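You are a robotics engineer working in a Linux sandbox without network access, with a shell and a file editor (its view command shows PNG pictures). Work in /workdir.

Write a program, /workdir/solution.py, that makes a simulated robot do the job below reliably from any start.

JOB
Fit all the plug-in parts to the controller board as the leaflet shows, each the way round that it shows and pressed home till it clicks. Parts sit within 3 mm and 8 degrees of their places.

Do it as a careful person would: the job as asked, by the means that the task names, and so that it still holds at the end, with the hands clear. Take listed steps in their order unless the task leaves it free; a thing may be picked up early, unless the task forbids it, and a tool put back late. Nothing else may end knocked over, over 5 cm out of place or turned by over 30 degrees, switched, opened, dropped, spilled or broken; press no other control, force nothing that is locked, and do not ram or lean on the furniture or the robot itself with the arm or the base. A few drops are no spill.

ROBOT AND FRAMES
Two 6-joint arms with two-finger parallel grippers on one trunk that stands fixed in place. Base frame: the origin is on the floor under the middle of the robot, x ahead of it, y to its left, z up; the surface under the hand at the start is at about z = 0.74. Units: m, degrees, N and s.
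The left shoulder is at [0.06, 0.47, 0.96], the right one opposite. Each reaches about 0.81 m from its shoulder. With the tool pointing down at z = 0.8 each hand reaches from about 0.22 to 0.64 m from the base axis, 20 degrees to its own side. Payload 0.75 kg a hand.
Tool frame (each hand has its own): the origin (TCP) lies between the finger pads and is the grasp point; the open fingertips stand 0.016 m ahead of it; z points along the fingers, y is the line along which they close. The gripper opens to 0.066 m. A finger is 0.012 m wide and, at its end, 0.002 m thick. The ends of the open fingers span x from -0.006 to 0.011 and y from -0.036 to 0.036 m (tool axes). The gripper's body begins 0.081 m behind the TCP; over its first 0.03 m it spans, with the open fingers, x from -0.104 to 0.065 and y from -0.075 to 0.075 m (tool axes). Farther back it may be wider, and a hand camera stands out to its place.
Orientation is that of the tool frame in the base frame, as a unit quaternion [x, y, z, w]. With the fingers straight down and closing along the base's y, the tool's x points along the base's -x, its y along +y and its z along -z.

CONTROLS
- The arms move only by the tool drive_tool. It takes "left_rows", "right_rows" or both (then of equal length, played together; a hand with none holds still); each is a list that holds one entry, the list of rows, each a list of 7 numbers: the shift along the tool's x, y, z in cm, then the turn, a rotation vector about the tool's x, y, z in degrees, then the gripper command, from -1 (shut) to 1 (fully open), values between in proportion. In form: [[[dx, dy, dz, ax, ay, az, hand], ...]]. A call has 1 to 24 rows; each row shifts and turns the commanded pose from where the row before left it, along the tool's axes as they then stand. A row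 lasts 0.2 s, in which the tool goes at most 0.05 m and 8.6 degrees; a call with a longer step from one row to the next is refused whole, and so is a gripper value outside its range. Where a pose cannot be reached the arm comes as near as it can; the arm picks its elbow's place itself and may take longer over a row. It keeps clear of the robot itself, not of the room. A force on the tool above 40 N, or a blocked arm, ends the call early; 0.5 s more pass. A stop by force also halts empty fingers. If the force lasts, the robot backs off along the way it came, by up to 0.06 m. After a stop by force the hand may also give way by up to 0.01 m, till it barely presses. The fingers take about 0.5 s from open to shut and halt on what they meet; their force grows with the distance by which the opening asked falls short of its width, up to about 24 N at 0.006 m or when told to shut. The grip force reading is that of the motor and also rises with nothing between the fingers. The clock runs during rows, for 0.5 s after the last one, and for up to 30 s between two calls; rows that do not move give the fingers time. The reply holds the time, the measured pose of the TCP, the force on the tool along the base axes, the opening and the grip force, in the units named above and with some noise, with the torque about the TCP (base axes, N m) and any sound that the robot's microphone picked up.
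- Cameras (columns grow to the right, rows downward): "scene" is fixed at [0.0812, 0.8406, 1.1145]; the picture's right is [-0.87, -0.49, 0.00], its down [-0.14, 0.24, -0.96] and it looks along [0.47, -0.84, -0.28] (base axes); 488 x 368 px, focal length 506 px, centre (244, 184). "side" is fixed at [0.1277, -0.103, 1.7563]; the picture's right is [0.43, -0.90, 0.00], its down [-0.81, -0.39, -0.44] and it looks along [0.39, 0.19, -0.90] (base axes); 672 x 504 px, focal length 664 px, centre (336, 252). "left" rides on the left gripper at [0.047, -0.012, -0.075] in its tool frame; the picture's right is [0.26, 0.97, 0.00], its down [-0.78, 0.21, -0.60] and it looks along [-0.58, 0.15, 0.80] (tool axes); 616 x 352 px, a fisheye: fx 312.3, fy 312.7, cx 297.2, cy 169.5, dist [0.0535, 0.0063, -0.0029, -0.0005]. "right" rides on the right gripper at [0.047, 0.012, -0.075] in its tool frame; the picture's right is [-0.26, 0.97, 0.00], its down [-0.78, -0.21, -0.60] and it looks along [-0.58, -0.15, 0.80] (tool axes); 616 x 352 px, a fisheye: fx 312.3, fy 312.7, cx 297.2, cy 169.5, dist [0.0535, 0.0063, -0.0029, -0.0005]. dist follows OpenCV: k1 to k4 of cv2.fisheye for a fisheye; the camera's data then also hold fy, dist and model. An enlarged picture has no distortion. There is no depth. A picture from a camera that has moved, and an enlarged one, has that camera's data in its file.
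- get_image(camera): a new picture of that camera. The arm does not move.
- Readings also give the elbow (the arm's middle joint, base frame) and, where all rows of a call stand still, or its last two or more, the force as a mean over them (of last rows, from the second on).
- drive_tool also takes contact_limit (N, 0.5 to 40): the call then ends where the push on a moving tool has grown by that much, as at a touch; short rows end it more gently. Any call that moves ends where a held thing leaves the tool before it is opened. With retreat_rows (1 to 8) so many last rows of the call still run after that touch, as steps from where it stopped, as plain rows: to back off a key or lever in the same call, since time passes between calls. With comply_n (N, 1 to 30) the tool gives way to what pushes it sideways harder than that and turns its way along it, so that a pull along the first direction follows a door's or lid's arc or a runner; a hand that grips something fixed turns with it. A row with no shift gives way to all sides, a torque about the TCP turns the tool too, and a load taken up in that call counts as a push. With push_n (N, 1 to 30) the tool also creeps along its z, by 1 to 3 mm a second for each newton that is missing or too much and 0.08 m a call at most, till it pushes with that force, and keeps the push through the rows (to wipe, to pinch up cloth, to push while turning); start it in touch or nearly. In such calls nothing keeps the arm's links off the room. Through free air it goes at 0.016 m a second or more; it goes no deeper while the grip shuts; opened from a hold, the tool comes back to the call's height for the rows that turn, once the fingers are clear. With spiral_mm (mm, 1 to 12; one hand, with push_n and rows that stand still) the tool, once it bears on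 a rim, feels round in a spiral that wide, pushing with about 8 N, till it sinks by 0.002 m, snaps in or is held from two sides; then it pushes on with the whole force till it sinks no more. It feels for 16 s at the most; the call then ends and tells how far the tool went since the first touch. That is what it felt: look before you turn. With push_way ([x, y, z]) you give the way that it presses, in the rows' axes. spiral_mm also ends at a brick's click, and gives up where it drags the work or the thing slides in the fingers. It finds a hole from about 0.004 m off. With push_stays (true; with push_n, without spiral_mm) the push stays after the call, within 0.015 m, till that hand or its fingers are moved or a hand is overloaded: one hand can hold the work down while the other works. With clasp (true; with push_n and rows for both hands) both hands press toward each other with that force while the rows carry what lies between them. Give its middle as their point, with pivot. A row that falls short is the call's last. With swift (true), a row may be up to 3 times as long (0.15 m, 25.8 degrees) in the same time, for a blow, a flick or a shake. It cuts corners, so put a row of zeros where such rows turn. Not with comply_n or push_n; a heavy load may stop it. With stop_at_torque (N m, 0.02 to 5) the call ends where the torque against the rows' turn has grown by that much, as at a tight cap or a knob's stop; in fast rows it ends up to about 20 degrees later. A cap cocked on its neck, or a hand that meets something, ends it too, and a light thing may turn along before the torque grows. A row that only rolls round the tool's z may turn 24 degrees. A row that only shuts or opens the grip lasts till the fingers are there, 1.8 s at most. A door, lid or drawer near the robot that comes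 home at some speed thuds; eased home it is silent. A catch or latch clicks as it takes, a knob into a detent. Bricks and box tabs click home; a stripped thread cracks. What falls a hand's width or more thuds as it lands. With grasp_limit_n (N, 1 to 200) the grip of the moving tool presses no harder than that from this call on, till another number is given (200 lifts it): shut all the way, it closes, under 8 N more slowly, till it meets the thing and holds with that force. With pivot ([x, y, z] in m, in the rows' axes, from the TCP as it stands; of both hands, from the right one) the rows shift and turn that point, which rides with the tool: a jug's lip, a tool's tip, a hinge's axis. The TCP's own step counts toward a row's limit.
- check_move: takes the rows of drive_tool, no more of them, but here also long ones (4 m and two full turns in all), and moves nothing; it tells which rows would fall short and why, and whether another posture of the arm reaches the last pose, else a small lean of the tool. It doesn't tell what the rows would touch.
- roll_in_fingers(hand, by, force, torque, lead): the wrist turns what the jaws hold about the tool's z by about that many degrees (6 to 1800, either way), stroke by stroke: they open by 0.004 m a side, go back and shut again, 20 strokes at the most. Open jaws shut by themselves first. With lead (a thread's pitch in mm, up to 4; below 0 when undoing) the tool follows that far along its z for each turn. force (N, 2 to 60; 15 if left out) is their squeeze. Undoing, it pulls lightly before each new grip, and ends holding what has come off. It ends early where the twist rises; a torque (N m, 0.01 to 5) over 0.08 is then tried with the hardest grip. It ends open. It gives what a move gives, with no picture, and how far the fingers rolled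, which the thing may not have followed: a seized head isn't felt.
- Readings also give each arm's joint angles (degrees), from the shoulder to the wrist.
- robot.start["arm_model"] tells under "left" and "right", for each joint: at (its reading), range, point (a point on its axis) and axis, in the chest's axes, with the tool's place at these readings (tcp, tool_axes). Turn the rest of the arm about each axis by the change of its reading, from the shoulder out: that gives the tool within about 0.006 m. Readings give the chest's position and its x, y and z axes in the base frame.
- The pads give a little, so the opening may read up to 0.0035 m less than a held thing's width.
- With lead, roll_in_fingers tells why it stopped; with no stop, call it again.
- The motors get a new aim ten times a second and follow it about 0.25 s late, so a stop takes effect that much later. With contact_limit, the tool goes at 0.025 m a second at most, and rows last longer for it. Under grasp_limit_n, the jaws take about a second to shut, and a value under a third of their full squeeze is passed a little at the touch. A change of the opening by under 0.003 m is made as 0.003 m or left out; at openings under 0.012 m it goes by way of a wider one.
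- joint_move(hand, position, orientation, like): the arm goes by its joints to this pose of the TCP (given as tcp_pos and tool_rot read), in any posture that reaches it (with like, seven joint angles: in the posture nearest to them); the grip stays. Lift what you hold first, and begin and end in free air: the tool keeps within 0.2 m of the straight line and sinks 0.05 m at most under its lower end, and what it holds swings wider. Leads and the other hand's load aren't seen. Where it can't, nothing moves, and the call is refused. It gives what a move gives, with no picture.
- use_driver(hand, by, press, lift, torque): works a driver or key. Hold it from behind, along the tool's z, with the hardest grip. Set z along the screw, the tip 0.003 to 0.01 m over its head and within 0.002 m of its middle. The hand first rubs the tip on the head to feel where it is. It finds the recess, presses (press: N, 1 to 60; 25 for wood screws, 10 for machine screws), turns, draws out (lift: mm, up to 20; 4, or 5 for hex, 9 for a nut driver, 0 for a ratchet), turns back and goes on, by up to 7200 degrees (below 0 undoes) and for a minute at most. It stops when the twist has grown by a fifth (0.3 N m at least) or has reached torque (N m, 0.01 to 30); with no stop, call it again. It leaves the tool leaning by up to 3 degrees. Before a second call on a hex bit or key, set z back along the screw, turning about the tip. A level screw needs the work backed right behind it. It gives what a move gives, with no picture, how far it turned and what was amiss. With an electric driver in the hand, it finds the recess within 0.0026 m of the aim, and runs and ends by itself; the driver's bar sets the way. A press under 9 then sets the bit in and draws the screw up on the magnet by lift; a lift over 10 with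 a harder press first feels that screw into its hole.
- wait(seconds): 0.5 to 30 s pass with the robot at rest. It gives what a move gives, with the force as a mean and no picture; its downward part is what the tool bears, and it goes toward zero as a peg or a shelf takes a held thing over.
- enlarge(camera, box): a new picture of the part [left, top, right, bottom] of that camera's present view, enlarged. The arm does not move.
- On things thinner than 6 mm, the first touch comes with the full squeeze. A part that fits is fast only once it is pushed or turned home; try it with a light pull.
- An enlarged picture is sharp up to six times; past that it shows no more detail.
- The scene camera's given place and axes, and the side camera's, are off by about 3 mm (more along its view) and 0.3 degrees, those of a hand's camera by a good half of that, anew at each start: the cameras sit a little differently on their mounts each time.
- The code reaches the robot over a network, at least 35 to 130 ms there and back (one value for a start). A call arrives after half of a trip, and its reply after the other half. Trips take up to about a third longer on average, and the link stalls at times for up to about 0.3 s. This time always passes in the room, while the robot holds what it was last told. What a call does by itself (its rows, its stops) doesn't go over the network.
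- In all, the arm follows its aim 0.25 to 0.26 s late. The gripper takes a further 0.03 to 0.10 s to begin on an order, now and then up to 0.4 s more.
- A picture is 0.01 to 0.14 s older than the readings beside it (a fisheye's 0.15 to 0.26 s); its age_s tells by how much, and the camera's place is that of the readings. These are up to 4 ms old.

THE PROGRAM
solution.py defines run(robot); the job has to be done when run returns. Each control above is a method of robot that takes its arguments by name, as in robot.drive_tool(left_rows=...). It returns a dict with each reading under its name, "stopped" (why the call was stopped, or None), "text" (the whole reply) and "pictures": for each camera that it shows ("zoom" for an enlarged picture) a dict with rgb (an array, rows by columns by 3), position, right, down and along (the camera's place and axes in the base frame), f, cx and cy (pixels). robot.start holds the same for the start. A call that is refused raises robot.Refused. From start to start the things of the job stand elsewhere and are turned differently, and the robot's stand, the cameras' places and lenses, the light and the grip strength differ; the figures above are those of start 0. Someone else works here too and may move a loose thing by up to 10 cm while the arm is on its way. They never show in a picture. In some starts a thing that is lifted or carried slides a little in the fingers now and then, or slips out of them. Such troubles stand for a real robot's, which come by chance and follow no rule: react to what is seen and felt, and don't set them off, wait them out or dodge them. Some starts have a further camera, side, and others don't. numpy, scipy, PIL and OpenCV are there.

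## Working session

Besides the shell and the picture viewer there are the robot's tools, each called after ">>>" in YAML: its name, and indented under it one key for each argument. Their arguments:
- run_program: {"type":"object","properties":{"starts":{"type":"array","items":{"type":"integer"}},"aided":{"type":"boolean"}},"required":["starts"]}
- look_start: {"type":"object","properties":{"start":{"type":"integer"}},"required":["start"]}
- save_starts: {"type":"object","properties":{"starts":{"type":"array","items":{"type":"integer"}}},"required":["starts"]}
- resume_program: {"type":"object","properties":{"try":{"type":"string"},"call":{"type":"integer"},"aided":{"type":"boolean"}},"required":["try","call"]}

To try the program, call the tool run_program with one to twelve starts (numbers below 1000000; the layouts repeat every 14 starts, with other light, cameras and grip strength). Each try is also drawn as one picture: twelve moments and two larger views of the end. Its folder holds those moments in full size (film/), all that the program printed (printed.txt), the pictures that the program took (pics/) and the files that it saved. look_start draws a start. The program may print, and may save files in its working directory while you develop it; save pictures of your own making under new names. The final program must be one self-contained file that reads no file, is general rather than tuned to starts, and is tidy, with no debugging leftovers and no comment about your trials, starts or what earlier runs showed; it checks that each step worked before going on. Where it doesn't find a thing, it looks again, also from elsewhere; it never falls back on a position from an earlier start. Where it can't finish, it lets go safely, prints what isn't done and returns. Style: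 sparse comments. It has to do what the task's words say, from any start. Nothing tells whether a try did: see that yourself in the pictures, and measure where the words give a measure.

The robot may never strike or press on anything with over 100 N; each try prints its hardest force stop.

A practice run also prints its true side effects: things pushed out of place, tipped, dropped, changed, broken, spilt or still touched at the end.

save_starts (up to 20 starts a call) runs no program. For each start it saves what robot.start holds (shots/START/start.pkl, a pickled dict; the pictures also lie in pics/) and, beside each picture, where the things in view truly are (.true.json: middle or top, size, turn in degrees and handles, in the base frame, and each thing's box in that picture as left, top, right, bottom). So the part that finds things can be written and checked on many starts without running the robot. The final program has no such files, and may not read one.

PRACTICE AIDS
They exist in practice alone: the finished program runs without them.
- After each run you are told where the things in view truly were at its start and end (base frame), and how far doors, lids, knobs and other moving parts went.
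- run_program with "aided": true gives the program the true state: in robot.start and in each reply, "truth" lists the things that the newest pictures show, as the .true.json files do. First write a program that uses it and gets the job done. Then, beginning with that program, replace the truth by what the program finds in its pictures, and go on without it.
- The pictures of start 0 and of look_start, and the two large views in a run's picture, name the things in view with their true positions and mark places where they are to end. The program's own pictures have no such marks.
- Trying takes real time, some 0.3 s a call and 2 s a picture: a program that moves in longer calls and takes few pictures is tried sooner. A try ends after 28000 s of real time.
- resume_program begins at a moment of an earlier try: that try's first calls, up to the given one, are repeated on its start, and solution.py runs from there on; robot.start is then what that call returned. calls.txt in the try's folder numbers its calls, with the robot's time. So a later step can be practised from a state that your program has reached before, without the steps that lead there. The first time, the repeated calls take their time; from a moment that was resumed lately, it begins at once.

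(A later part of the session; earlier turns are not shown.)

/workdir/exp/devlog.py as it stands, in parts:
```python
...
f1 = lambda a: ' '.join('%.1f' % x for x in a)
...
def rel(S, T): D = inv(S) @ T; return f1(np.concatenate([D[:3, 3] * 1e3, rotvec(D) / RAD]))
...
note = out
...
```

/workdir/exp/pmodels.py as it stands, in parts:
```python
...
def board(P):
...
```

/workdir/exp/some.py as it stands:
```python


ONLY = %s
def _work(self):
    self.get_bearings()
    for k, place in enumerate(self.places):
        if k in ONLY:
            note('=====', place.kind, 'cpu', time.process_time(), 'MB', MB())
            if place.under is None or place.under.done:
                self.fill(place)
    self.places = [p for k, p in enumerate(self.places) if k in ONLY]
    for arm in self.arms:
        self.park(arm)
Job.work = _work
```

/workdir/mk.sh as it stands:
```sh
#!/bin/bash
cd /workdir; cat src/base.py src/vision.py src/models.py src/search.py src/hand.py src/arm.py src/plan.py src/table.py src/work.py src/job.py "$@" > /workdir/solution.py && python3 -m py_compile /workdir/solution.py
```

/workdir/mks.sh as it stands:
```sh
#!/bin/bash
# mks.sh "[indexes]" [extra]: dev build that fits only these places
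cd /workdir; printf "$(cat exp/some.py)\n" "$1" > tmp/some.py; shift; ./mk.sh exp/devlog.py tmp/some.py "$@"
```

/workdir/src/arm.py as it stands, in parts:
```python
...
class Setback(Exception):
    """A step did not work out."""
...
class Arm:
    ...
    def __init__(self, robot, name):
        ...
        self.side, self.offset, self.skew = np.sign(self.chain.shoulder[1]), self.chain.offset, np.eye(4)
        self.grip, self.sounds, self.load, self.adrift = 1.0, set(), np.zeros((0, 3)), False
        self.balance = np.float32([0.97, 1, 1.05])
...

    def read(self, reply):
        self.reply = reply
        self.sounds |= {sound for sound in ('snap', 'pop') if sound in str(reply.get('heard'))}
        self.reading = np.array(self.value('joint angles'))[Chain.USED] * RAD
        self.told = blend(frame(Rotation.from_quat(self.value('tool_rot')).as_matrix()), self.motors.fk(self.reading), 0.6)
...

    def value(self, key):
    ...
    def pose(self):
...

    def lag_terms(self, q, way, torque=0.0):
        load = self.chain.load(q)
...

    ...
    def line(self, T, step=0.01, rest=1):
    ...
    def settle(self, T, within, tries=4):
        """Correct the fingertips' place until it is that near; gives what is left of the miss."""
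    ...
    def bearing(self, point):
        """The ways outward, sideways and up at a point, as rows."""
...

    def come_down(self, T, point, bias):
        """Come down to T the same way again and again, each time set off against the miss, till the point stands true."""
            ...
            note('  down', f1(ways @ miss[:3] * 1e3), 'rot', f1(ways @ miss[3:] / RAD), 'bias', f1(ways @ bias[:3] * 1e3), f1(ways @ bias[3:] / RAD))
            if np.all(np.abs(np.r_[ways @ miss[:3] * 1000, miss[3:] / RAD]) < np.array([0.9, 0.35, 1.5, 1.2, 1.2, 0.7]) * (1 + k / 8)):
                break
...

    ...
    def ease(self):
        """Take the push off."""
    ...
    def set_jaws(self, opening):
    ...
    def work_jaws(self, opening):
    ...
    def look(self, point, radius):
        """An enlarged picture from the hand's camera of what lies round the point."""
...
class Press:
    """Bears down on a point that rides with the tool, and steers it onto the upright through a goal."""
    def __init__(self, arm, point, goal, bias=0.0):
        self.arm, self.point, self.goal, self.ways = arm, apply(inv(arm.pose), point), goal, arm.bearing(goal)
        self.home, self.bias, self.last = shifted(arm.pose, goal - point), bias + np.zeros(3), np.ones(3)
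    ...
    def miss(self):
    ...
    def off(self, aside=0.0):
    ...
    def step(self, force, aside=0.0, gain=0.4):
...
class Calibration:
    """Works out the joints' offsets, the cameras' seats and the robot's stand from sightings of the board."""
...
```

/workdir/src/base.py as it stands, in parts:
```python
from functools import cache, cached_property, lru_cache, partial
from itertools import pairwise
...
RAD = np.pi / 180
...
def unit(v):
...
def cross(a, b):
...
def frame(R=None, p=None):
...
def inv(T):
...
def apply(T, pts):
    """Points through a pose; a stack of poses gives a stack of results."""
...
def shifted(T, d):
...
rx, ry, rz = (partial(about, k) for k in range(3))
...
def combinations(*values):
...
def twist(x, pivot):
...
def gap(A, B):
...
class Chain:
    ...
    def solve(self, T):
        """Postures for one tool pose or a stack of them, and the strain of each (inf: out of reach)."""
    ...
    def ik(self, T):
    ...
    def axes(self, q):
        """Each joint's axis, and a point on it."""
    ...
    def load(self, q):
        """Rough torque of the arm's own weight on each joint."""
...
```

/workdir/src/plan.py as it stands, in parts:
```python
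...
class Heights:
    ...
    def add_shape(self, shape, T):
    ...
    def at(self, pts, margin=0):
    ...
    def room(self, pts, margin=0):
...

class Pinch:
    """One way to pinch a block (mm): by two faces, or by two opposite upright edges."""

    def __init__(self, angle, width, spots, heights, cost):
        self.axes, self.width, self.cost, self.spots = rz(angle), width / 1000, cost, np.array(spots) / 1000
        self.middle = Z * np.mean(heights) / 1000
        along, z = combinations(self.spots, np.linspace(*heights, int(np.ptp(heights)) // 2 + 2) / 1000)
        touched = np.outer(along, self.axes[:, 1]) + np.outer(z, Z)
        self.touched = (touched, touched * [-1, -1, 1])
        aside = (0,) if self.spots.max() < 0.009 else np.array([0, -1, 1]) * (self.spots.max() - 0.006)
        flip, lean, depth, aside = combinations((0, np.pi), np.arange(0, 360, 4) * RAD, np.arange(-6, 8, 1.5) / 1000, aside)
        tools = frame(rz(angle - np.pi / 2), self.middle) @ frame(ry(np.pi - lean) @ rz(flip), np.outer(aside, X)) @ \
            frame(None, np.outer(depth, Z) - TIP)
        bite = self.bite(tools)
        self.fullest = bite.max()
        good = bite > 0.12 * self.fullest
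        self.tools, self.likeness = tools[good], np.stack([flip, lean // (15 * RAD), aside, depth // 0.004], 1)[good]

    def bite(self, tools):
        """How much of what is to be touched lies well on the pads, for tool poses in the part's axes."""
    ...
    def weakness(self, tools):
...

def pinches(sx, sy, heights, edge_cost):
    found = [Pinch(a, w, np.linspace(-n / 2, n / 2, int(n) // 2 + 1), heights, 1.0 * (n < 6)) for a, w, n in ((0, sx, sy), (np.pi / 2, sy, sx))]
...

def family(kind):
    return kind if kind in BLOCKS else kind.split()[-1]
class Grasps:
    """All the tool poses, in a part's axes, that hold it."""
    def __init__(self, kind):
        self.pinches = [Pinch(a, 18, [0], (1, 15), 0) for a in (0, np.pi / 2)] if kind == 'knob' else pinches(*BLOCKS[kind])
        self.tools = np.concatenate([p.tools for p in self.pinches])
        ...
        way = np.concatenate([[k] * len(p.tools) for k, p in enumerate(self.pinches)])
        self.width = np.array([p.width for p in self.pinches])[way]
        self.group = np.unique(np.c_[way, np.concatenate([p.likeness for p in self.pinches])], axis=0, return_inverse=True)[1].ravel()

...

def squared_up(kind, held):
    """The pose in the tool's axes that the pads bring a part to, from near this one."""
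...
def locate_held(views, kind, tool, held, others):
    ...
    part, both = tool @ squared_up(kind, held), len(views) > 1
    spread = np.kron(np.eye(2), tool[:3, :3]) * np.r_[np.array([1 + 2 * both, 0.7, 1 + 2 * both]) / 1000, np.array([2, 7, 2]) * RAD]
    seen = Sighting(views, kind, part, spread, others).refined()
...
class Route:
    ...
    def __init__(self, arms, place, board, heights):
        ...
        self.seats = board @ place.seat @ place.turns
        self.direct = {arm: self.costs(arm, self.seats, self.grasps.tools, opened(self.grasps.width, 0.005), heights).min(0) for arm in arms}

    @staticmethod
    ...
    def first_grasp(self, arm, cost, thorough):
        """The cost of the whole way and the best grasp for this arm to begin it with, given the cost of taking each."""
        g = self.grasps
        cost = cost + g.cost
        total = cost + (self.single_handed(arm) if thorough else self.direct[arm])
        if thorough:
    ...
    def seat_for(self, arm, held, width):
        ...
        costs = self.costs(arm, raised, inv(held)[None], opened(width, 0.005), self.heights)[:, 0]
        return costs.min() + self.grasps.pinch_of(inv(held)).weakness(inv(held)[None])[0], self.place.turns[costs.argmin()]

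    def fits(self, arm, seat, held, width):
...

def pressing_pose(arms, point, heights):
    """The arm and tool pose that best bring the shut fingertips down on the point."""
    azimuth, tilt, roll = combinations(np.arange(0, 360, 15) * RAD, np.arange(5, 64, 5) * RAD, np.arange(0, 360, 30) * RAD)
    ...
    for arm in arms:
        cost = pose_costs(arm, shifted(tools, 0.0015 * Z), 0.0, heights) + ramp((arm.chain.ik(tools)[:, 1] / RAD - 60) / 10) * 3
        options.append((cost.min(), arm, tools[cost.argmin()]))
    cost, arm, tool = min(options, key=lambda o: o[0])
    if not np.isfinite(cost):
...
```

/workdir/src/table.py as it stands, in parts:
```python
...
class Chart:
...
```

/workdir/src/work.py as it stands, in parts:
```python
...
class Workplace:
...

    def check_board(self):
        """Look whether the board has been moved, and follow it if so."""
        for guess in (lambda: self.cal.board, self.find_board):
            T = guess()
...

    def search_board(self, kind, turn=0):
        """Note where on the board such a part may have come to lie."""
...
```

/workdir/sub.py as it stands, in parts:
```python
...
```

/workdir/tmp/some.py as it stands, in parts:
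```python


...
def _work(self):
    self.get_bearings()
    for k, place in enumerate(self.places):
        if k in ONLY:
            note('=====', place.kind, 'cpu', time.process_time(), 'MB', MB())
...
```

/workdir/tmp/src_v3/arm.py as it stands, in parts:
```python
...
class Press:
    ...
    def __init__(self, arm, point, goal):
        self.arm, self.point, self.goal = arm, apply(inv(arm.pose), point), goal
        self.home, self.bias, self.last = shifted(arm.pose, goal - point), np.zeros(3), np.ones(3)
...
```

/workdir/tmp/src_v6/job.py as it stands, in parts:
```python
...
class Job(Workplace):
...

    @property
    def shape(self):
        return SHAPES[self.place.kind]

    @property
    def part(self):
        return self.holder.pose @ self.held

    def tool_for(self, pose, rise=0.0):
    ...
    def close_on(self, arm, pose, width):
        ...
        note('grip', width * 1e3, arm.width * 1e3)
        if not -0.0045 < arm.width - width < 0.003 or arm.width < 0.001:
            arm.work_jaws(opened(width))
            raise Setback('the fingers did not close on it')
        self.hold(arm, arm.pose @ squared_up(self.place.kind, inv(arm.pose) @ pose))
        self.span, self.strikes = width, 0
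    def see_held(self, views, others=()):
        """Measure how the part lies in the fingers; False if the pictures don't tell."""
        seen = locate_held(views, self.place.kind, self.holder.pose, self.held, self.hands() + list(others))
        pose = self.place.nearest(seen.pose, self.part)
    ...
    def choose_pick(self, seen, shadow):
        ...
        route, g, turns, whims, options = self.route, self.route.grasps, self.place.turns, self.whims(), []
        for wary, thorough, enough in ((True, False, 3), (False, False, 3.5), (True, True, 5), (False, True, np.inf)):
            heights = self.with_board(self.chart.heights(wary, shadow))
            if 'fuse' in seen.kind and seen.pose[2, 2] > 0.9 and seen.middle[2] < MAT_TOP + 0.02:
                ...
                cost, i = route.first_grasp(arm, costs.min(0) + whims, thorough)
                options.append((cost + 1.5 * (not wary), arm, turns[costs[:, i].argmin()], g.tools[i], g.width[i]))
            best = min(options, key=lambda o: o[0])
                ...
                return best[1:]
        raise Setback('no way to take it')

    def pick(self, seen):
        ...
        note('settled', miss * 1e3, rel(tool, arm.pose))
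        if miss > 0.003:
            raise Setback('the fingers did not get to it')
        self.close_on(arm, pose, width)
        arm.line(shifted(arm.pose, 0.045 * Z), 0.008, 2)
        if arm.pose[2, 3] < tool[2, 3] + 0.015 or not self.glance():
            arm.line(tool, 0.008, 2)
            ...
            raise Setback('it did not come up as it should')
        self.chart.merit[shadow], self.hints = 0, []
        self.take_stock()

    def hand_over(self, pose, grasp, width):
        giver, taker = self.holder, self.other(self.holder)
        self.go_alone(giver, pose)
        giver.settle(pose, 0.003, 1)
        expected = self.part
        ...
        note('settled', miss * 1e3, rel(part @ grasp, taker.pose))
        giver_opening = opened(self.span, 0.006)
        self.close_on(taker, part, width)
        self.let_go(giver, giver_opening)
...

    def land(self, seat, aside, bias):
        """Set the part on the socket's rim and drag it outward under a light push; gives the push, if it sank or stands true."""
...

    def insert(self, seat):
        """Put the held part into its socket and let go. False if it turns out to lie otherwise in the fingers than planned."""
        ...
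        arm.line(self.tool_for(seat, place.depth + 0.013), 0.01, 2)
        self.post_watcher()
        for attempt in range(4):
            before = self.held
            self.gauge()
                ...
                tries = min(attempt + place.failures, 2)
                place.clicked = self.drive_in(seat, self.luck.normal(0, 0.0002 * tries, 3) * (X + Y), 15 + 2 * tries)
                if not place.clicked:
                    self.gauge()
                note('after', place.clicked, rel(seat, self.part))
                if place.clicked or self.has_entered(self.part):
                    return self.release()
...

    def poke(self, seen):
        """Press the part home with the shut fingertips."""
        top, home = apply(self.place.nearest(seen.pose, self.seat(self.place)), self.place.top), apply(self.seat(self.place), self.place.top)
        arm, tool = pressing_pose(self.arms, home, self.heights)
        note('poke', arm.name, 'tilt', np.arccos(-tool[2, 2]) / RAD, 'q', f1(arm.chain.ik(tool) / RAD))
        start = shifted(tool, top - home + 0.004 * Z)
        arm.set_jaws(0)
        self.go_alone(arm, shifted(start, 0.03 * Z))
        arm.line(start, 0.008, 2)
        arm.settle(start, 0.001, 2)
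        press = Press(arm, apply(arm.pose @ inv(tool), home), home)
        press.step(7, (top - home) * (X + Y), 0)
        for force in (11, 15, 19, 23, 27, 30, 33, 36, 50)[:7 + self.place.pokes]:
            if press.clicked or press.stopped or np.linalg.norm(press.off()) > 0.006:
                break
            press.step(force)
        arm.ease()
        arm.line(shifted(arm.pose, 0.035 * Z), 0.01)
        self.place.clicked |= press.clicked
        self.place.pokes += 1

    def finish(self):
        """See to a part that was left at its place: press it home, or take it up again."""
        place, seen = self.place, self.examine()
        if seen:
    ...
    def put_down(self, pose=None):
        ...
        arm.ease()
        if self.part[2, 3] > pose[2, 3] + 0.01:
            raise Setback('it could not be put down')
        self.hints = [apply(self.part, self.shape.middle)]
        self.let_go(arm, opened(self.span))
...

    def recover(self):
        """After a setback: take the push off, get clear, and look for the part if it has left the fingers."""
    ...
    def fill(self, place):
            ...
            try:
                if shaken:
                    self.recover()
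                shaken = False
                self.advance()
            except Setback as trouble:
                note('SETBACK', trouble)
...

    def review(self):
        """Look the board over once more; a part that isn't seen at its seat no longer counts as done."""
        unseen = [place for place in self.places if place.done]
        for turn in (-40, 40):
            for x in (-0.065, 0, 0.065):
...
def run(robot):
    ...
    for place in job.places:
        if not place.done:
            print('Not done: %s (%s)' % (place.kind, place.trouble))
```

```bash
cd /workdir; cat > tmp/ed2.py <<'EOF'
from sub import sub
# --- arm: sounds
sub('arm', "1.0, set(), np.zeros((0, 3)), False", "1.0, [None], np.zeros((0, 3)), False")
sub('arm', """        self.sounds |= {sound for sound in ('snap', 'pop') if sound in str(reply.get('heard'))}
""", """        self.sounds += [sound for sound in ('snap', 'pop') if sound in str(reply.get('heard'))]
""")
sub('arm', """    def lag_terms(self""", """    @property
    def clicked(self):
        return self.sounds[-1] == 'snap'

    def listen(self):
        self.sounds.append(None)

    def lag_terms(self""")
sub('arm', """    @property
    def clicked(self):
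        return 'snap' in self.arm.sounds

""", "")
# --- plan: pinches
s = open('src/plan.py').read()
a, b = s.index("class Pinch:"), s.index("    def bite(self, tools):")
s = s[:a] + '''class Pinch:
    """One way to pinch a block (mm): along the x of a frame, by spots (y) and heights (z). A shaky one gives way under a push."""

    def __init__(self, base, width, spots, heights, cost, shaky=0.0):
        self.axes, self.width, self.cost, self.shaky, spots = base[:3, :3], width / 1000, cost, shaky, np.array(spots) / 1000
        along, z = combinations(spots, np.linspace(*heights, int(np.ptp(heights)) // 2 + 2) / 1000)
        self.touched = [apply(base, np.stack([0 * z, side * along, z], 1)) for side in (1, -1)]
        aside = (0,) if spots.max() < 0.009 else np.array([0, -1, 1]) * (spots.max() - 0.006)
        flip, lean, depth, aside = combinations((0, np.pi), np.arange(0, 360, 4) * RAD, np.arange(-6, 8, 1.5) / 1000, aside)
        tools = base @ frame(rz(-np.pi / 2), Z * np.mean(heights) / 1000) @ frame(ry(np.pi - lean) @ rz(flip), np.outer(aside, X)) @ \\
            frame(None, np.outer(depth, Z) - TIP)
        bite = self.bite(tools)
        self.fullest = bite.max()
        good = bite > 0.12 * self.fullest
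        self.tools, self.likeness = tools[good], np.stack([flip, lean // (15 * RAD), aside, depth // 0.004], 1)[good]

''' + s[b:]
a, b = s.index("def pinches(sx"), s.index("def family(kind)")
s = s[:a] + '''def spots_on(length):
    return np.linspace(-length / 2, length / 2, int(length) // 2 + 1)


def pinches(sx, sy, heights, top, edge_cost, edge_shake):
    """By two faces, by two opposite upright edges and, unless the block is flat, by top and foot."""
    found = [Pinch(frame(rz(a)), w, spots_on(n) if edge_cost else [0], heights, 1.0 * (n < 6), 4.0 * (n < 6))
             for a, w, n in ((0, sx, sy), (np.pi / 2, sy, sx))]
    half, slant = np.hypot(sx, sy) / 2 - 0.25, np.arctan2(sy, sx)
    for skew in np.array([0, -9, 9, -18, 18]) * RAD:
        if edge_cost and half * abs(np.sin(skew)) < 4.2 and 12 * RAD < slant + skew < 78 * RAD:
            found += [Pinch(frame(rz(s * (slant + skew))), 2 * half * np.cos(skew), [-s * half * np.sin(skew)], heights,
                            edge_cost + 12 * skew ** 2, edge_shake) for s in (1, -1)]
    if top:
        found.append(Pinch(frame(np.stack([Z, X, Y], 1), Z * top / 2000), top, spots_on(min(sx, 17)), (-0.35 * sy, 0.35 * sy), 2.5))
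    return found


BLOCKS = {'driver': (23, 30, (9.5, 11.1), 0, 2.0, 0), 'processor': (51.7, 23, (9.5, 11.1), 0, 2.5, 0),
          'regulator': (23, 25, (9.5, 11.1), 0, 2.0, 0), 'heat sink': (14, 14, (3, 16.7), 16.7, 1.2, 1.0),
          'relay': (22, 16, (8, 28), 29, 1.2, 1.0), 'plug': (22, 12, (8, 20), 21, 1.2, 0.5),
          'fuse': (19, 5, (7.7, 18.5), 19.2, 2.0, 4.0), 'knob': (18, 18, (1, 15), 15.8, 0, 0)}


''' + s[b:]
open('src/plan.py', 'w').write(s)
sub('plan', "[Pinch(a, 18, [0], (1, 15), 0) for a in (0, np.pi / 2)] if kind == 'knob' else pinches(*BLOCKS[kind])", "pinches(*BLOCKS[kind])")
sub('plan', """        self.width = np.array([p.width for p in self.pinches])[way]
""", """        self.width, self.shaky = np.array([(p.width, p.shaky) for p in self.pinches])[way].T
""")
s = open('src/plan.py').read()
a, b = s.index("def squared_up("), s.index("    spread = np.kron(np.eye(2), tool")
s = s[:a] + '''def endwise(held):
    return abs(held[1, 2]) > 0.7


def squared_up(kind, held, width):
    """The pose in the tool's axes that pads so far apart bring a part to, from near this one."""
    middle, way = SHAPES[kind].centre * Z, held[1, :3]
    axis = unit(way * (X + Y) * (np.abs(way) > 0.17 * (kind != 'knob')) + 1e-9)
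    if endwise(held):
        middle, axis = (SHAPES[kind].size[2] - width / 2 - 0.0005) * Z, np.sign(way[2]) * Z
    if axis @ way < np.cos(15 * RAD):
        return held
    held = held @ twist(np.r_[0, 0, 0, cross(axis, way)], middle)
    return shifted(held, -apply(held, middle)[1] * Y)


def locate_held(views, kind, arm, held, others):
    """A sighting of a part in the fingers, which may have slid or swung between the pads."""
    tool = arm.pose
    part, both = tool @ squared_up(kind, held, arm.width), len(views) > 1
''' + s[b:]
open('src/plan.py', 'w').write(s)
sub('plan', """        self.direct = {arm: self.costs(arm, self.seats, self.grasps.tools, opened(self.grasps.width, 0.005), heights).min(0) for arm in arms}
""", """        g = self.grasps
        self.direct = {arm: self.costs(arm, self.seats, g.tools, opened(g.width, 0.005), heights).min(0) + g.shaky for arm in arms}
""")
sub('plan', """        return costs.min() + self.grasps.pinch_of(inv(held)).weakness(inv(held)[None])[0], self.place.turns[costs.argmin()]
""", """        pinch = self.grasps.pinch_of(inv(held))
        return costs.min() + pinch.weakness(inv(held)[None])[0] + pinch.shaky, self.place.turns[costs.argmin()]
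""")
sub('plan', """def pressing_pose(arms, point, heights):
    \"\"\"The arm and tool pose that best bring the shut fingertips down on the point.\"\"\"""", """def pressing_pose(arms, point, across, heights):
    \"\"\"The arm and tool pose that best bring the shut fingertips down on the point, their edge level and along that way.\"\"\"""")
sub('plan', """/ RAD - 60) / 10) * 3
""", """/ RAD - 60) / 10) * 3
        cost += 1.2 * np.abs(axes[:, 2, 0]) - 0.5 * np.abs(axes[..., 0] @ across)
""")
# --- job
sub('job', """        if not -0.0045 < arm.width - width < 0.003 or arm.width < 0.001:""", """        held = inv(arm.pose) @ pose
        if not -0.0045 - 0.005 * endwise(held) < arm.width - width < 0.003 or arm.width < 0.001:""")
sub('job', "squared_up(self.place.kind, inv(arm.pose) @ pose))", "squared_up(self.place.kind, held, arm.width))")
sub('job', "locate_held(views, self.place.kind, self.holder.pose, self.held,", "locate_held(views, self.place.kind, self.holder, self.held,")
sub('job', """        for wary, thorough, enough in ((True, False, 3), (False, False, 3.5), (True, True, 5), (False, True, np.inf)):
            heights = self.with_board(self.chart.heights(wary, shadow))""", """        for daring, thorough, enough in ((0, False, 3), (1, False, 3.5), (0, True, 5), (1, True, np.inf), (2, True, np.inf)):
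            heights = self.with_board(self.chart.heights(daring, shadow))""")
sub('job', "cost + 1.5 * (not wary), arm", "cost + 1.5 * daring, arm")
sub('job', """        raise Setback('no way to take it')
""", """        self.bumps.clear()
        raise Setback('no way to take it')
""")
sub('job', """        if miss > 0.003:
            raise Setback('the fingers did not get to it')
""", """        if miss > 0.003:
            if apply(arm.pose, TIP)[2] > apply(tool, TIP)[2] + 0.0025:
                self.bumps += [apply(arm.pose, pts[pts[:, 2] > TIP[2] - 0.003]) for pts in np.split(finger_points(arm.width), 2)]
            raise Setback('the fingers did not get to it')
""")
sub('job', "self.chart.merit[shadow], self.hints = 0, []\n", "self.chart.merit[shadow], self.hints, self.bumps = 0, [], []\n")
sub('job', """        giver_opening = opened(self.span, 0.006)
""", """        if miss > 0.003:
            raise Setback('the other hand did not get to it')
        giver_opening = opened(self.span, 0.006)
""")
s = open('src/job.py').read()
a, b = s.index("    def land(self"), s.index("    def insert(self, seat)")
s = s[:a] + '''    def land(self, seat, aside):
        """Set the part on the socket's rim and drag it outward under a light push; gives the push, if it sank or stands true."""
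        arm, depth, bias, short = self.holder, self.place.depth, np.zeros(6), 0.0005
        outward = arm.bearing(seat[:3, 3])[0]
        for _ in range(4):
            above = shifted(self.tool_for(seat, depth + 0.0017), aside - short * outward)
            arm.come_down(above, (above @ self.held)[:3, 3], bias)
            press = Press(arm, self.part[:3, 3], seat[:3, 3], outward * (outward @ bias[:3] - short))
            for k in range(5):
                press.step(7, aside, 0.5 * (k > 0))
                ahead = np.linalg.norm((press.off(aside) + np.outer(np.arange(30) / 1e4, outward)) @ seat[:3, :2] / self.place.play, axis=1)
                if arm.clicked or press.miss[2] < depth - 0.0022 or press.miss[2] < depth + 0.0016 and ahead[0] < 1:
                    return press
                if k == 0:
                    short = np.clip(short + 0.4 * (press.off(aside) @ outward + 0.0003), -0.001, 0.002)
                if press.stopped or ahead.min() > 1.25:
                    break
            arm.ease()
        return None

    def drive_in(self, seat, aside, firm):
        """Bring the part's foot into the socket and push it as far home as the grasp bears."""
        press = self.land(seat, aside)
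        if press is None:
            return
        for force in (11, 15, 19, 23, 27, 30)[:2 if self.route.grasps.pinch_of(inv(self.held)).shaky >= 1 else None]:
            caught = force > firm and press.miss[2] > max(self.place.depth - 0.0021, 0.0028)
            if self.holder.clicked or press.stopped or press.miss[2] < -0.0006 - 0.001 * (force < 23) or caught:
                break
            press.step(force, aside * (force < 15))
        self.holder.ease()

''' + s[b:]
open('src/job.py', 'w').write(s)
sub('job', """        self.post_watcher()
        for attempt""", """        self.post_watcher()
        arm.listen()
        for attempt""")
sub('job', """                place.clicked = self.drive_in(seat, self.luck.normal(0, 0.0002 * tries, 3) * (X + Y), 15 + 2 * tries)
                if not place.clicked:
                    self.gauge()
                note('after', place.clicked, rel(seat, self.part))
                if place.clicked or self.has_entered(self.part):""", """                self.drive_in(seat, self.luck.normal(0, 0.0002 * tries, 3) * (X + Y), 15 + 2 * tries)
                if not arm.clicked:
                    self.gauge()
                note('after', arm.clicked, rel(seat, self.part))
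                if arm.clicked or self.has_entered(self.part):""")
sub('job', """        self.take_stock()
        if place.clicked:
            view = self.other(arm).look(apply(self.seat(place), self.shape.middle), 0.047)
            self.register(view, self.hands() + self.fixtures()[1:])
            place.done = self.sits(place, view)
        self.park""", """        place.done = place.clicked = arm.clicked
        self.take_stock()
        self.park""")
s = open('src/job.py').read()
a, b = s.index("    def poke(self"), s.index("    def finish(self)")
s = s[:a] + '''    def poke(self, seen):
        """Press the part home with the shut fingertips."""
        place, seat = self.place, self.seat(self.place)
        top, home = apply(place.nearest(seen.pose, seat), place.top), apply(seat, place.top)
        arm, tool = pressing_pose(self.arms, home, seat[:3, np.argmin(self.shape.size[:2])], self.heights)
        note('poke', arm.name, 'tilt', np.arccos(-tool[2, 2]) / RAD, 'q', f1(arm.chain.ik(tool) / RAD))
        start, bias = shifted(tool, top - home + 0.003 * Z), np.zeros(6)
        arm.set_jaws(0)
        self.go_alone(arm, shifted(start, 0.03 * Z))
        arm.line(shifted(start, 0.006 * Z), 0.008, 0)
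        arm.come_down(start, top + 0.003 * Z, bias, 2)
        arm.listen()
        press = Press(arm, apply(arm.pose @ inv(tool), home), home, bias[:3] * (X + Y))
        press.step(7, (top - home) * (X + Y), 0)
        for force in (11, 15, 19, 23, 27, 30, 33, 36, 50)[:7 + place.pokes]:
            if arm.clicked or press.stopped or np.linalg.norm(press.off()) > 0.006:
                break
            press.step(force)
        arm.ease()
        arm.line(shifted(arm.pose, 0.035 * Z), 0.01)
        place.done = place.clicked = arm.clicked
        place.pokes += 1

''' + s[b:]
open('src/job.py', 'w').write(s)
sub('arm', "def come_down(self, T, point, bias):", "def come_down(self, T, point, bias, slack=1):")
sub('arm', "* (1 + k / 8)):", "* (slack + k / 8)):")
sub('job', """        if self.part[2, 3] > pose[2, 3] + 0.01:
            raise Setback('it could not be put down')
""", """        if self.part[2, 3] > pose[2, 3] + 0.006:
            self.bumps.append(apply(self.part, self.shape.hull))
            self.take_stock()
            raise Setback('it could not be put down')
""")
sub('job', """    def recover(self):""", """    def set_aside(self):
        self.put_down()
        self.scan(self.hints.pop())
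        self.take_stock()

    def recover(self):""")
sub('job', """        if shaken:
            self.recover()
        if self.holder:
            self.put_down()
""", """        if not place.done:
            self.leave_off()

    def leave_off(self):
        \"\"\"Get clear of the work with empty hands.\"\"\"
        for _ in range(5):
            with suppress(Setback):
                self.recover()
                if self.holder:
                    self.set_aside()
                return
        if self.holder:
            self.let_go(self.holder, opened(self.span))
""")
sub('base', "from functools", "from contextlib import suppress\nfrom functools")
sub('job', """        \"\"\"Look the board over once more; a part that isn't seen at its seat no longer counts as done.\"\"\"
        unseen = [place for place in self.places if place.done]
""", """        \"\"\"If a part was heard to come out, look the board over; what isn't seen at its seat no longer counts as done.\"\"\"
        unseen = [place for place in self.places if place.done and any('pop' in arm.sounds for arm in self.arms)]
""")
EOF
python3 tmp/ed2.py; grep -n "press.clicked\|\.clicked" src/*.py | cut -c1-150
```

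```text
src/job.py:217:                if arm.clicked or press.miss[2] < depth - 0.0022 or press.miss[2] < depth + 0.0016 and ahead[0] < 1:
src/job.py:233:            if self.holder.clicked or press.stopped or press.miss[2] < -0.0006 - 0.001 * (force < 23) or caught:
src/job.py:256:                if not arm.clicked:
src/job.py:258:                note('after', arm.clicked, rel(seat, self.part))
src/job.py:259:                if arm.clicked or self.has_entered(self.part):
src/job.py:270:        place.done = place.clicked = arm.clicked
src/job.py:307:            if arm.clicked or press.stopped or np.linalg.norm(press.off()) > 0.006:
src/job.py:312:        place.done = place.clicked = arm.clicked
src/job.py:321:            if place.clicked and max(near) < 2.6 or place.pokes > 2 and max(near) < 1.2:
src/job.py:327:        place.filled = place.clicked = False
src/models.py:82:        self.filled = self.clicked = self.done = False
```

```bash
cd /workdir; cat > tmp/ed3.py <<'EOF'
from sub import sub
sub('job', "if place.clicked and max(near) < 2.6 or", "if place.clicked and max(near) < 1.5 or")
sub('work', '''    def check_board(self):
        """Look whether the board has been moved, and follow it if so."""
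        for guess in (lambda: self.cal.board, self.find_board):''', '''    def check_board(self, shift=0 * X):
        """Look whether the board has been moved, and follow it if so."""
        for guess in (lambda: shifted(self.cal.board, shift), self.find_board):''')
sub('work', '''    def search_board(self''', '''    def farthest(self, shifts):
        """How far the farthest sockets would lie from the nearer shoulder, with the board shifted."""
        seats = np.array([self.seat(place)[:3, 3] for place in self.places]) + shifts[:, None]
        far = np.min([np.linalg.norm((seats - arm.chain.shoulder)[..., :2], axis=2) for arm in self.arms], 0)
        return 0.01 * np.log(np.exp(far / 0.01).sum(1))

    def in_the_way(self, shifts):
        """Points on the board's rim as it makes each shift, and which of them come up against a thing."""
        corners = BOARD.size * [(1, 1, 0), (1, -1, 0), (-1, -1, 0), (-1, 1, 0), (1, 1, 0)] / 2
        rim = apply(self.cal.board, np.concatenate([np.linspace(a, b, 50) for a, b in pairwise(corners)]))
        pts, heights = rim + shifts[:, None, None] * np.linspace(0, 1, 5)[:, None, None], self.chart.heights()
        near = np.sum([heights.at(pts, margin) > MAT_TOP + 0.004 for margin in (3, 6, 9, 12)], 0)
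        return pts, near > near[:, :1] + 1

    def pull_board(self, shift):
        """Draw the board over the mat by a pair of its sockets."""
        pinch, way, options = Pinch(frame(), 23.2, spots_on(28), (0, 6), 0), unit(shift), []
        for place in self.places[:4]:
            tools = self.seat(place) @ pinch.tools
            aside = np.abs(cross(tools[:, :3, 3] - self.cal.board[:3, 3], way)[:, 2])
            for arm in self.arms:
                cost = pose_costs(arm, tools, opened(pinch.width), self.heights) + arm.chain.solve(shifted(tools, shift))[1]
                cost += pinch.weakness(pinch.tools) + 60 * aside
                options.append((cost.min(), arm, tools[cost.argmin()]))
        cost, arm, tool = min(options, key=lambda o: o[0])
        note('pull', arm.name, cost, f1(shift * 1e3), 'tilt', np.arccos(-tool[2, 2]) / RAD, 'at', f1(apply(inv(self.cal.board), tool[:3, 3]) * 1e3))
        if cost == np.inf:
            raise Setback('no way to take hold of the board')
        arm.set_jaws(opened(pinch.width))
        self.go_alone(arm, shifted(tool, 0.04 * Z))
        arm.line(shifted(tool, 0.014 * Z), 0.008)
        arm.line(shifted(tool, 0.0007 * Z), 0.004)
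        if arm.settle(tool, 0.001) > 0.003:
            raise Setback('the fingers did not get to the board')
        arm.work_jaws(0)
        start, lead = arm.pose, 0.0
        for _ in range(4):
            arm.line(shifted(start, shift + lead * way), 0.003)
            left = (start[:3, 3] + shift - arm.pose[:3, 3]) @ way
            note('  pulled', arm.width * 1e3, 'left', left * 1e3, rel(start, arm.pose), 'F', f1(arm.value('ft_force')))
            if left < 0.003:
                break
            lead = min(lead + 0.8 * left, 0.02)
        arm.ease()
        arm.work_jaws(opened(pinch.width))
        arm.line(shifted(arm.pose, 0.04 * Z), 0.008)
        self.check_board(shift - left * way)

    def search_board(self''')
sub('job', '''    def review(self):''', '''    def clear_away(self, point, shift):
        """Set the part that lies at the point aside, out of the board's way."""
        near = [(signs, place, spot) for place in self.places for signs, spot in self.chart.spots(place.kind)
                if np.linalg.norm(spot - point) < 0.03 and not self.doubts(place.kind, spot)]
        if not near:
            raise Setback('something lies in the way')
        _, self.place, spot = max(near, key=lambda n: n[0])
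        self.route = Route(self.arms, self.place, self.cal.board, self.heights)
        seen = self.inspect(self.place.kind, spot, 0, True)
        if seen is None:
            return self.mistaken.append((self.place.kind, spot))
        self.pick(seen)
        self.heights.add_shape(BOARD, shifted(self.cal.board, 1.3 * shift))
        return self.set_aside()

    def draw_board_near(self):
        """Far sockets are hard to reach, so shift the board a little toward the arms, as there is room."""
        shifts, start = np.stack(combinations(*[np.arange(-12, 13) * 0.003] * 2, 0.0), 1), self.cal.board
        shifts = shifts[np.linalg.norm(shifts, axis=1) < 0.038]
        cost = np.maximum(self.farthest(shifts), 0.685) + 0.15 * np.linalg.norm(shifts, axis=1)
        for attempt in range(4):
            pts, blocked = self.in_the_way(shifts)
            best, free = cost.argmin(), np.where(blocked.any((1, 2)), np.inf, cost).argmin()
            note('shift', f1(shifts[best] * 1e3), cost[best] * 1e3, 'free', f1(shifts[free] * 1e3), cost[free] * 1e3, 'now', self.farthest(0 * shifts[:1])[0] * 1e3)
            try:
                if attempt < 2 and cost[free] > max(cost[best] + 0.008, 0.715):
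                    self.clear_away(pts[best][blocked[best]].mean(0), shifts[best])
                elif np.linalg.norm(shifts[free]) > 0.01 and self.cal.board is start:
                    self.pull_board(shifts[free])
                else:
                    return
            except Setback as trouble:
                note('SETBACK', trouble)
                self.leave_off()
                self.check_board()

    def review(self):''')
sub('job', """        self.get_bearings()
""", """        self.get_bearings()
        self.draw_board_near()
""")
sub('exp/some.py', "    self.get_bearings()\n", "    self.get_bearings()\n    self.draw_board_near()\n")
EOF
python3 tmp/ed3.py; ./mk.sh exp/devlog.py && python3 lint.py; cat tmp/ch.py; cat tmp/rp.py
```

```text
unused: ['LOG', 'os'] [] ['ways']
exec(open('/workdir/tmp/rp.py').read())
def chart_of(r):
    S=[l for l in pics(r) if l['tag']=='survey'][:18]
    c=Chart(S[0]['board'])
    for l in S: c.add(lview(l),l['point'],0.2)
    c.lay_out(); c.sort_out(); return c
def rgb_of(t):
    t=t.astype(np.float32); m=np.exp(t[...,2]); a=t[...,0]*m/0.707; b=t[...,1]*m/0.408; s=3*(m-22)
    B=(s-b)/3; return np.clip(np.stack([(s-B+a)/2,(s-B-a)/2,B],-1),0,255).astype(np.uint8)
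def show(c):
    im=np.ascontiguousarray(rgb_of(c.tints)); pal=np.array([p[0] for p in PAINTS.values()],np.uint8)
    p=pal[c.paint]; p[c.paint==c.BARE]=255; p[c.paint==c.GREY]=(255,0,255); p[c.cloth>0]=(200,255,255); p[~c.open]=(230,230,200)
    for x in (im,p): x[np.abs(c.beyond.astype(np.float32))<0.001]=(255,0,0)
    return [np.ascontiguousarray(x[150:760,130:1300][::-1,::-1]) for x in (im,p)]
if __name__=='__main__':
    ims=[]
    for r in [sorted(glob.glob('/workdir/runs/*_start'+a))[-1] for a in sys.argv[1:]]:
        c=chart_of(r); print(r[-3:],f1(c.mat[:3,3]*1e3),'%.1f'%(np.arctan2(c.mat[1,0],c.mat[0,0])/RAD),f1(c.half*1e3),f1(np.array(c.leaflet)*1e3)); ims+=show(c)[1:]; [print('   ',k,' '.join('%.2f(%d,%d)'%(g,*(p[:2]*1e3)) for g,p in c.spots(k)[:n])) for k,n in (('heat sink',9),('regulator',3),('knob',3),('yellow driver',2))]
    im=np.concatenate([np.concatenate(ims[k:k+2],1) for k in range(0,len(ims),2)],0)
    cv2.imwrite('/workdir/tmp/a.png',cv2.resize(im,None,fx=0.68,fy=0.68,interpolation=cv2.INTER_AREA)[...,::-1])
exec(open('/workdir/dev.py').read())
import sys,time
f1=lambda a:' '.join('%.1f'%x for x in a)
def rel(S,T): D=inv(S)@T; return f1(np.concatenate([D[:3,3]*1e3,rotvec(D)/RAD]))
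def groups(run,tag):
    G=[]
    for i,l in enumerate(pics(run)):
        l['i']=i; l['run']=run.split('/')[-1]
        if l['tag']!=tag: continue
        if G and G[-1][-1]['i']==i-1 and G[-1][-1]['t']==l['t']: G[-1].append(l)
        else: G.append([l])
    return G
def every(tag,*ns): return [g for n in ns for r in runs(n) for g in groups(r,tag)]
def crop(v,items,c,r=90,up=3):
    u,w=v.project(c).astype(int); im=draw(v,items,up); im=np.pad(im,((r*up,)*2,(r*up,)*2,(0,0)))
    return im[w*up:(w+2*r)*up,u*up:(u+2*r)*up]
```

```bash
cd /workdir; cat > tmp/ed4.py <<'EOF'
from sub import sub
sub('arm', "self.arm, self.point, self.goal, self.ways = arm, apply(inv(arm.pose), point), goal, arm.bearing(goal)", "self.arm, self.point, self.goal = arm, apply(inv(arm.pose), point), goal")
s = open('src/work.py').read()
a, b = s.index("        arm.work_jaws(0)\n        start, lead"), s.index("    def search_board")
s = s[:a] + '''        start, lead = arm.pose, 0.0
        try:
            arm.work_jaws(0)
            if abs(arm.width - pinch.width) > 0.004:
                raise Setback('the fingers did not close on the board')
            for _ in range(4):
                arm.line(shifted(start, shift + lead * way), 0.003)
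                left = (start[:3, 3] + shift - arm.pose[:3, 3]) @ way
                note('  pulled', arm.width * 1e3, 'left', left * 1e3, rel(start, arm.pose), 'F', f1(arm.value('ft_force')))
                if left < 0.003:
                    break
                lead = min(lead + 0.8 * left, 0.02)
        finally:
            arm.ease()
            arm.work_jaws(opened(pinch.width))
        arm.line(shifted(arm.pose, 0.04 * Z), 0.008)
        self.check_board(shift - left * way)

''' + s[b:]
open('src/work.py', 'w').write(s)
sub('job', """                elif np.linalg.norm(shifts[free]) > 0.01 and self.cal.board is start:
                    self.pull_board(shifts[free])
                else:
                    return
            except Setback as trouble:
                note('SETBACK', trouble)
                self.leave_off()
                self.check_board()
""", """                elif np.linalg.norm(shifts[free]) > 0.01:
                    self.pull_board(shifts[free])
                else:
                    return
            except Setback as trouble:
                note('SETBACK', trouble)
                self.leave_off()
                self.check_board()
            if gap(start, self.cal.board)[0] > 0.005:
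                return
""")
EOF
python3 tmp/ed4.py; cat > tmp/t1.py <<'EOF'
exec(open('/workdir/tmp/ch.py').read().split("if __name__")[0])
from contextlib import suppress
note=print
exec(open('/workdir/src/work.py').read()); exec(open('/workdir/src/job.py').read())
class R: pass
for a in sys.argv[1:]:
    r=sorted(glob.glob('/workdir/runs/*_start'+a))[-1]
    rob=R(); rob.start=pickle.load(open('/workdir/shots/%d/start.pkl'%(int(a)%14),'rb'))
    j=Job(rob); j.chart=chart_of(r); j.cal=Calibration(j.arms,j.chart.board); j.take_stock()
    print(a,int(a)%14,f1(j.cal.board[:3,3]*1e3),'mat',f1(j.chart.mat[:2,3]*1e3),f1(j.chart.half*1e3),f1(np.array(j.chart.leaflet)*1e3))
    def stop(*a): print('   clear',a); j.cal.board=shifted(j.cal.board,X)
    def ga(arm,T): j.cal.board=shifted(j.cal.board,X); raise Setback('x')
    j.clear_away=stop; j.go_alone=ga; j.leave_off=j.check_board=lambda:0
    t=time.process_time(); j.draw_board_near(); print('   cpu %.1f'%(time.process_time()-t))
for k in BLOCKS:
    g=Grasps(k); print(k,len(g.tools),[(round(p.width*1e3,1),len(p.tools),round(p.fullest,2)) for p in g.pinches if not p.shaky or p.width>0.0189 and k=='fuse'][-4:])
EOF
python3 tmp/t1.py 301 300 298 303 305 295 2>&1 | cut -c1-200
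```

```text
301 7 563.3 27.1 753.0 mat 550.9 26.0 139.6 369.7 169.6 -243.0 207.0
shift -36.0 -9.0 0.0 701.9586453767558 free -9.0 -6.0 0.0 718.8441279641771 now 725.5545881524882
   clear (array([0.4569, 0.0155, 0.753 ]), array([-0.036, -0.009,  0.   ]))
   cpu 0.1
300 6 510.7 10.7 753.0 mat 553.2 33.4 139.5 370.7 167.5 -225.0 225.0
shift -21.0 3.0 0.0 688.1819805153395 free -21.0 3.0 0.0 688.1819805153395 now 701.251581941772
pull right 1.0308965420718947 -21.0 3.0 0.0 tilt 27.999999999999993 at 40.0 9.8 41.7
SETBACK x
   cpu 0.5
298 4 574.9 9.2 753.0 mat 545.7 31.5 139.4 368.9 179.4 -225.0 225.0
shift -36.0 12.0 0.0 733.8567783969293 free -36.0 12.0 0.0 733.8567783969293 now 760.1286573680131
pull left 1.51589605555189 -36.0 12.0 0.0 tilt 44.00000000000001 at 40.0 -7.8 36.3
SETBACK x
   cpu 0.5
303 9 573.0 31.0 753.0 mat 543.0 13.0 139.8 370.3 171.8 -165.0 285.0
shift -36.0 3.0 0.0 730.3271371179219 free -36.0 3.0 0.0 730.3271371179219 now 753.3702144673091
pull left 0.9242687863261265 -36.0 3.0 0.0 tilt 32.0 at 40.0 -4.8 37.7
SETBACK x
   cpu 0.4
305 11 573.7 21.0 753.0 mat 544.1 32.6 139.2 369.1 177.2 -234.0 216.0
shift -36.0 -9.0 0.0 729.918859701524 free -3.0 -3.0 0.0 752.1603615975467 now 754.8453021556934
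   clear (array([ 0.4643, -0.0038,  0.753 ]), array([-0.036, -0.009,  0.   ]))
   cpu 0.1
295 1 563.9 32.0 753.0 mat 550.2 32.1 140.2 370.3 174.2 -255.0 195.0
shift -36.0 -9.0 0.0 701.374523460742 free -21.0 30.0 0.0 709.458701228666 now 724.8591345876252
pull left 1.1459569710636086 -21.0 30.0 0.0 tilt 40.000000000000014 at 0.0 -0.8 40.6
SETBACK x
   cpu 0.5
driver 13648 [(np.float64(36.8), 816, np.float64(1.0)), (np.float64(36.8), 816, np.float64(1.0)), (np.float64(36.8), 816, np.float64(1.0)), (np.float64(36.8), 816, np.float64(1.0))]
processor 10380 [(51.7, 4112, np.float64(0.55)), (23.0, 4108, np.float64(0.26)), (np.float64(56.1), 1080, np.float64(1.0)), (np.float64(56.1), 1080, np.float64(1.0))]
regulator 13676 [(np.float64(33.1), 824, np.float64(1.0)), (np.float64(33.1), 824, np.float64(1.0)), (np.float64(33.1), 824, np.float64(1.0)), (np.float64(33.1), 824, np.float64(1.0))]
heat sink 16320 [(14.0, 1700, np.float64(0.52)), (14.0, 1700, np.float64(0.52)), (16.7, 1552, np.float64(0.63))]
relay 19492 [(22.0, 1800, np.float64(0.34)), (16.0, 5308, np.float64(0.25)), (29.0, 1672, np.float64(0.5))]
plug 16644 [(22.0, 1568, np.float64(0.63)), (12.0, 4964, np.float64(0.39)), (21.0, 1584, np.float64(0.56))]
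fuse 14348 [(np.float64(19.1), 1248, np.float64(0.9)), (np.float64(18.9), 1128, np.float64(0.86)), (np.float64(18.9), 1128, np.float64(0.86)), (19.2, 1436, np.float64(0.65))]
knob 4372 [(18.0, 1320, np.float64(0.8)), (18.0, 1320, np.float64(0.8)), (15.8, 1732, np.float64(0.47))]
```

```bash
cd /workdir; python3 - <<'EOF'
from sub import sub
sub('table', "self.leaflet = x[row] + 0.006, start - 0.01, start + 0.44", "self.leaflet = x[row] + 0.006, min(start, -0.215) - 0.01, max(start, -0.215) + 0.44")
sub('job', "max(cost[best] + 0.008, 0.715)", "max(cost[best] + 0.008, 0.71)")
EOF
./mks.sh "[0,10,11,12,13,16]" && python3 lint.py
```

```text
unused: ['LOG', 'os'] [] []
```

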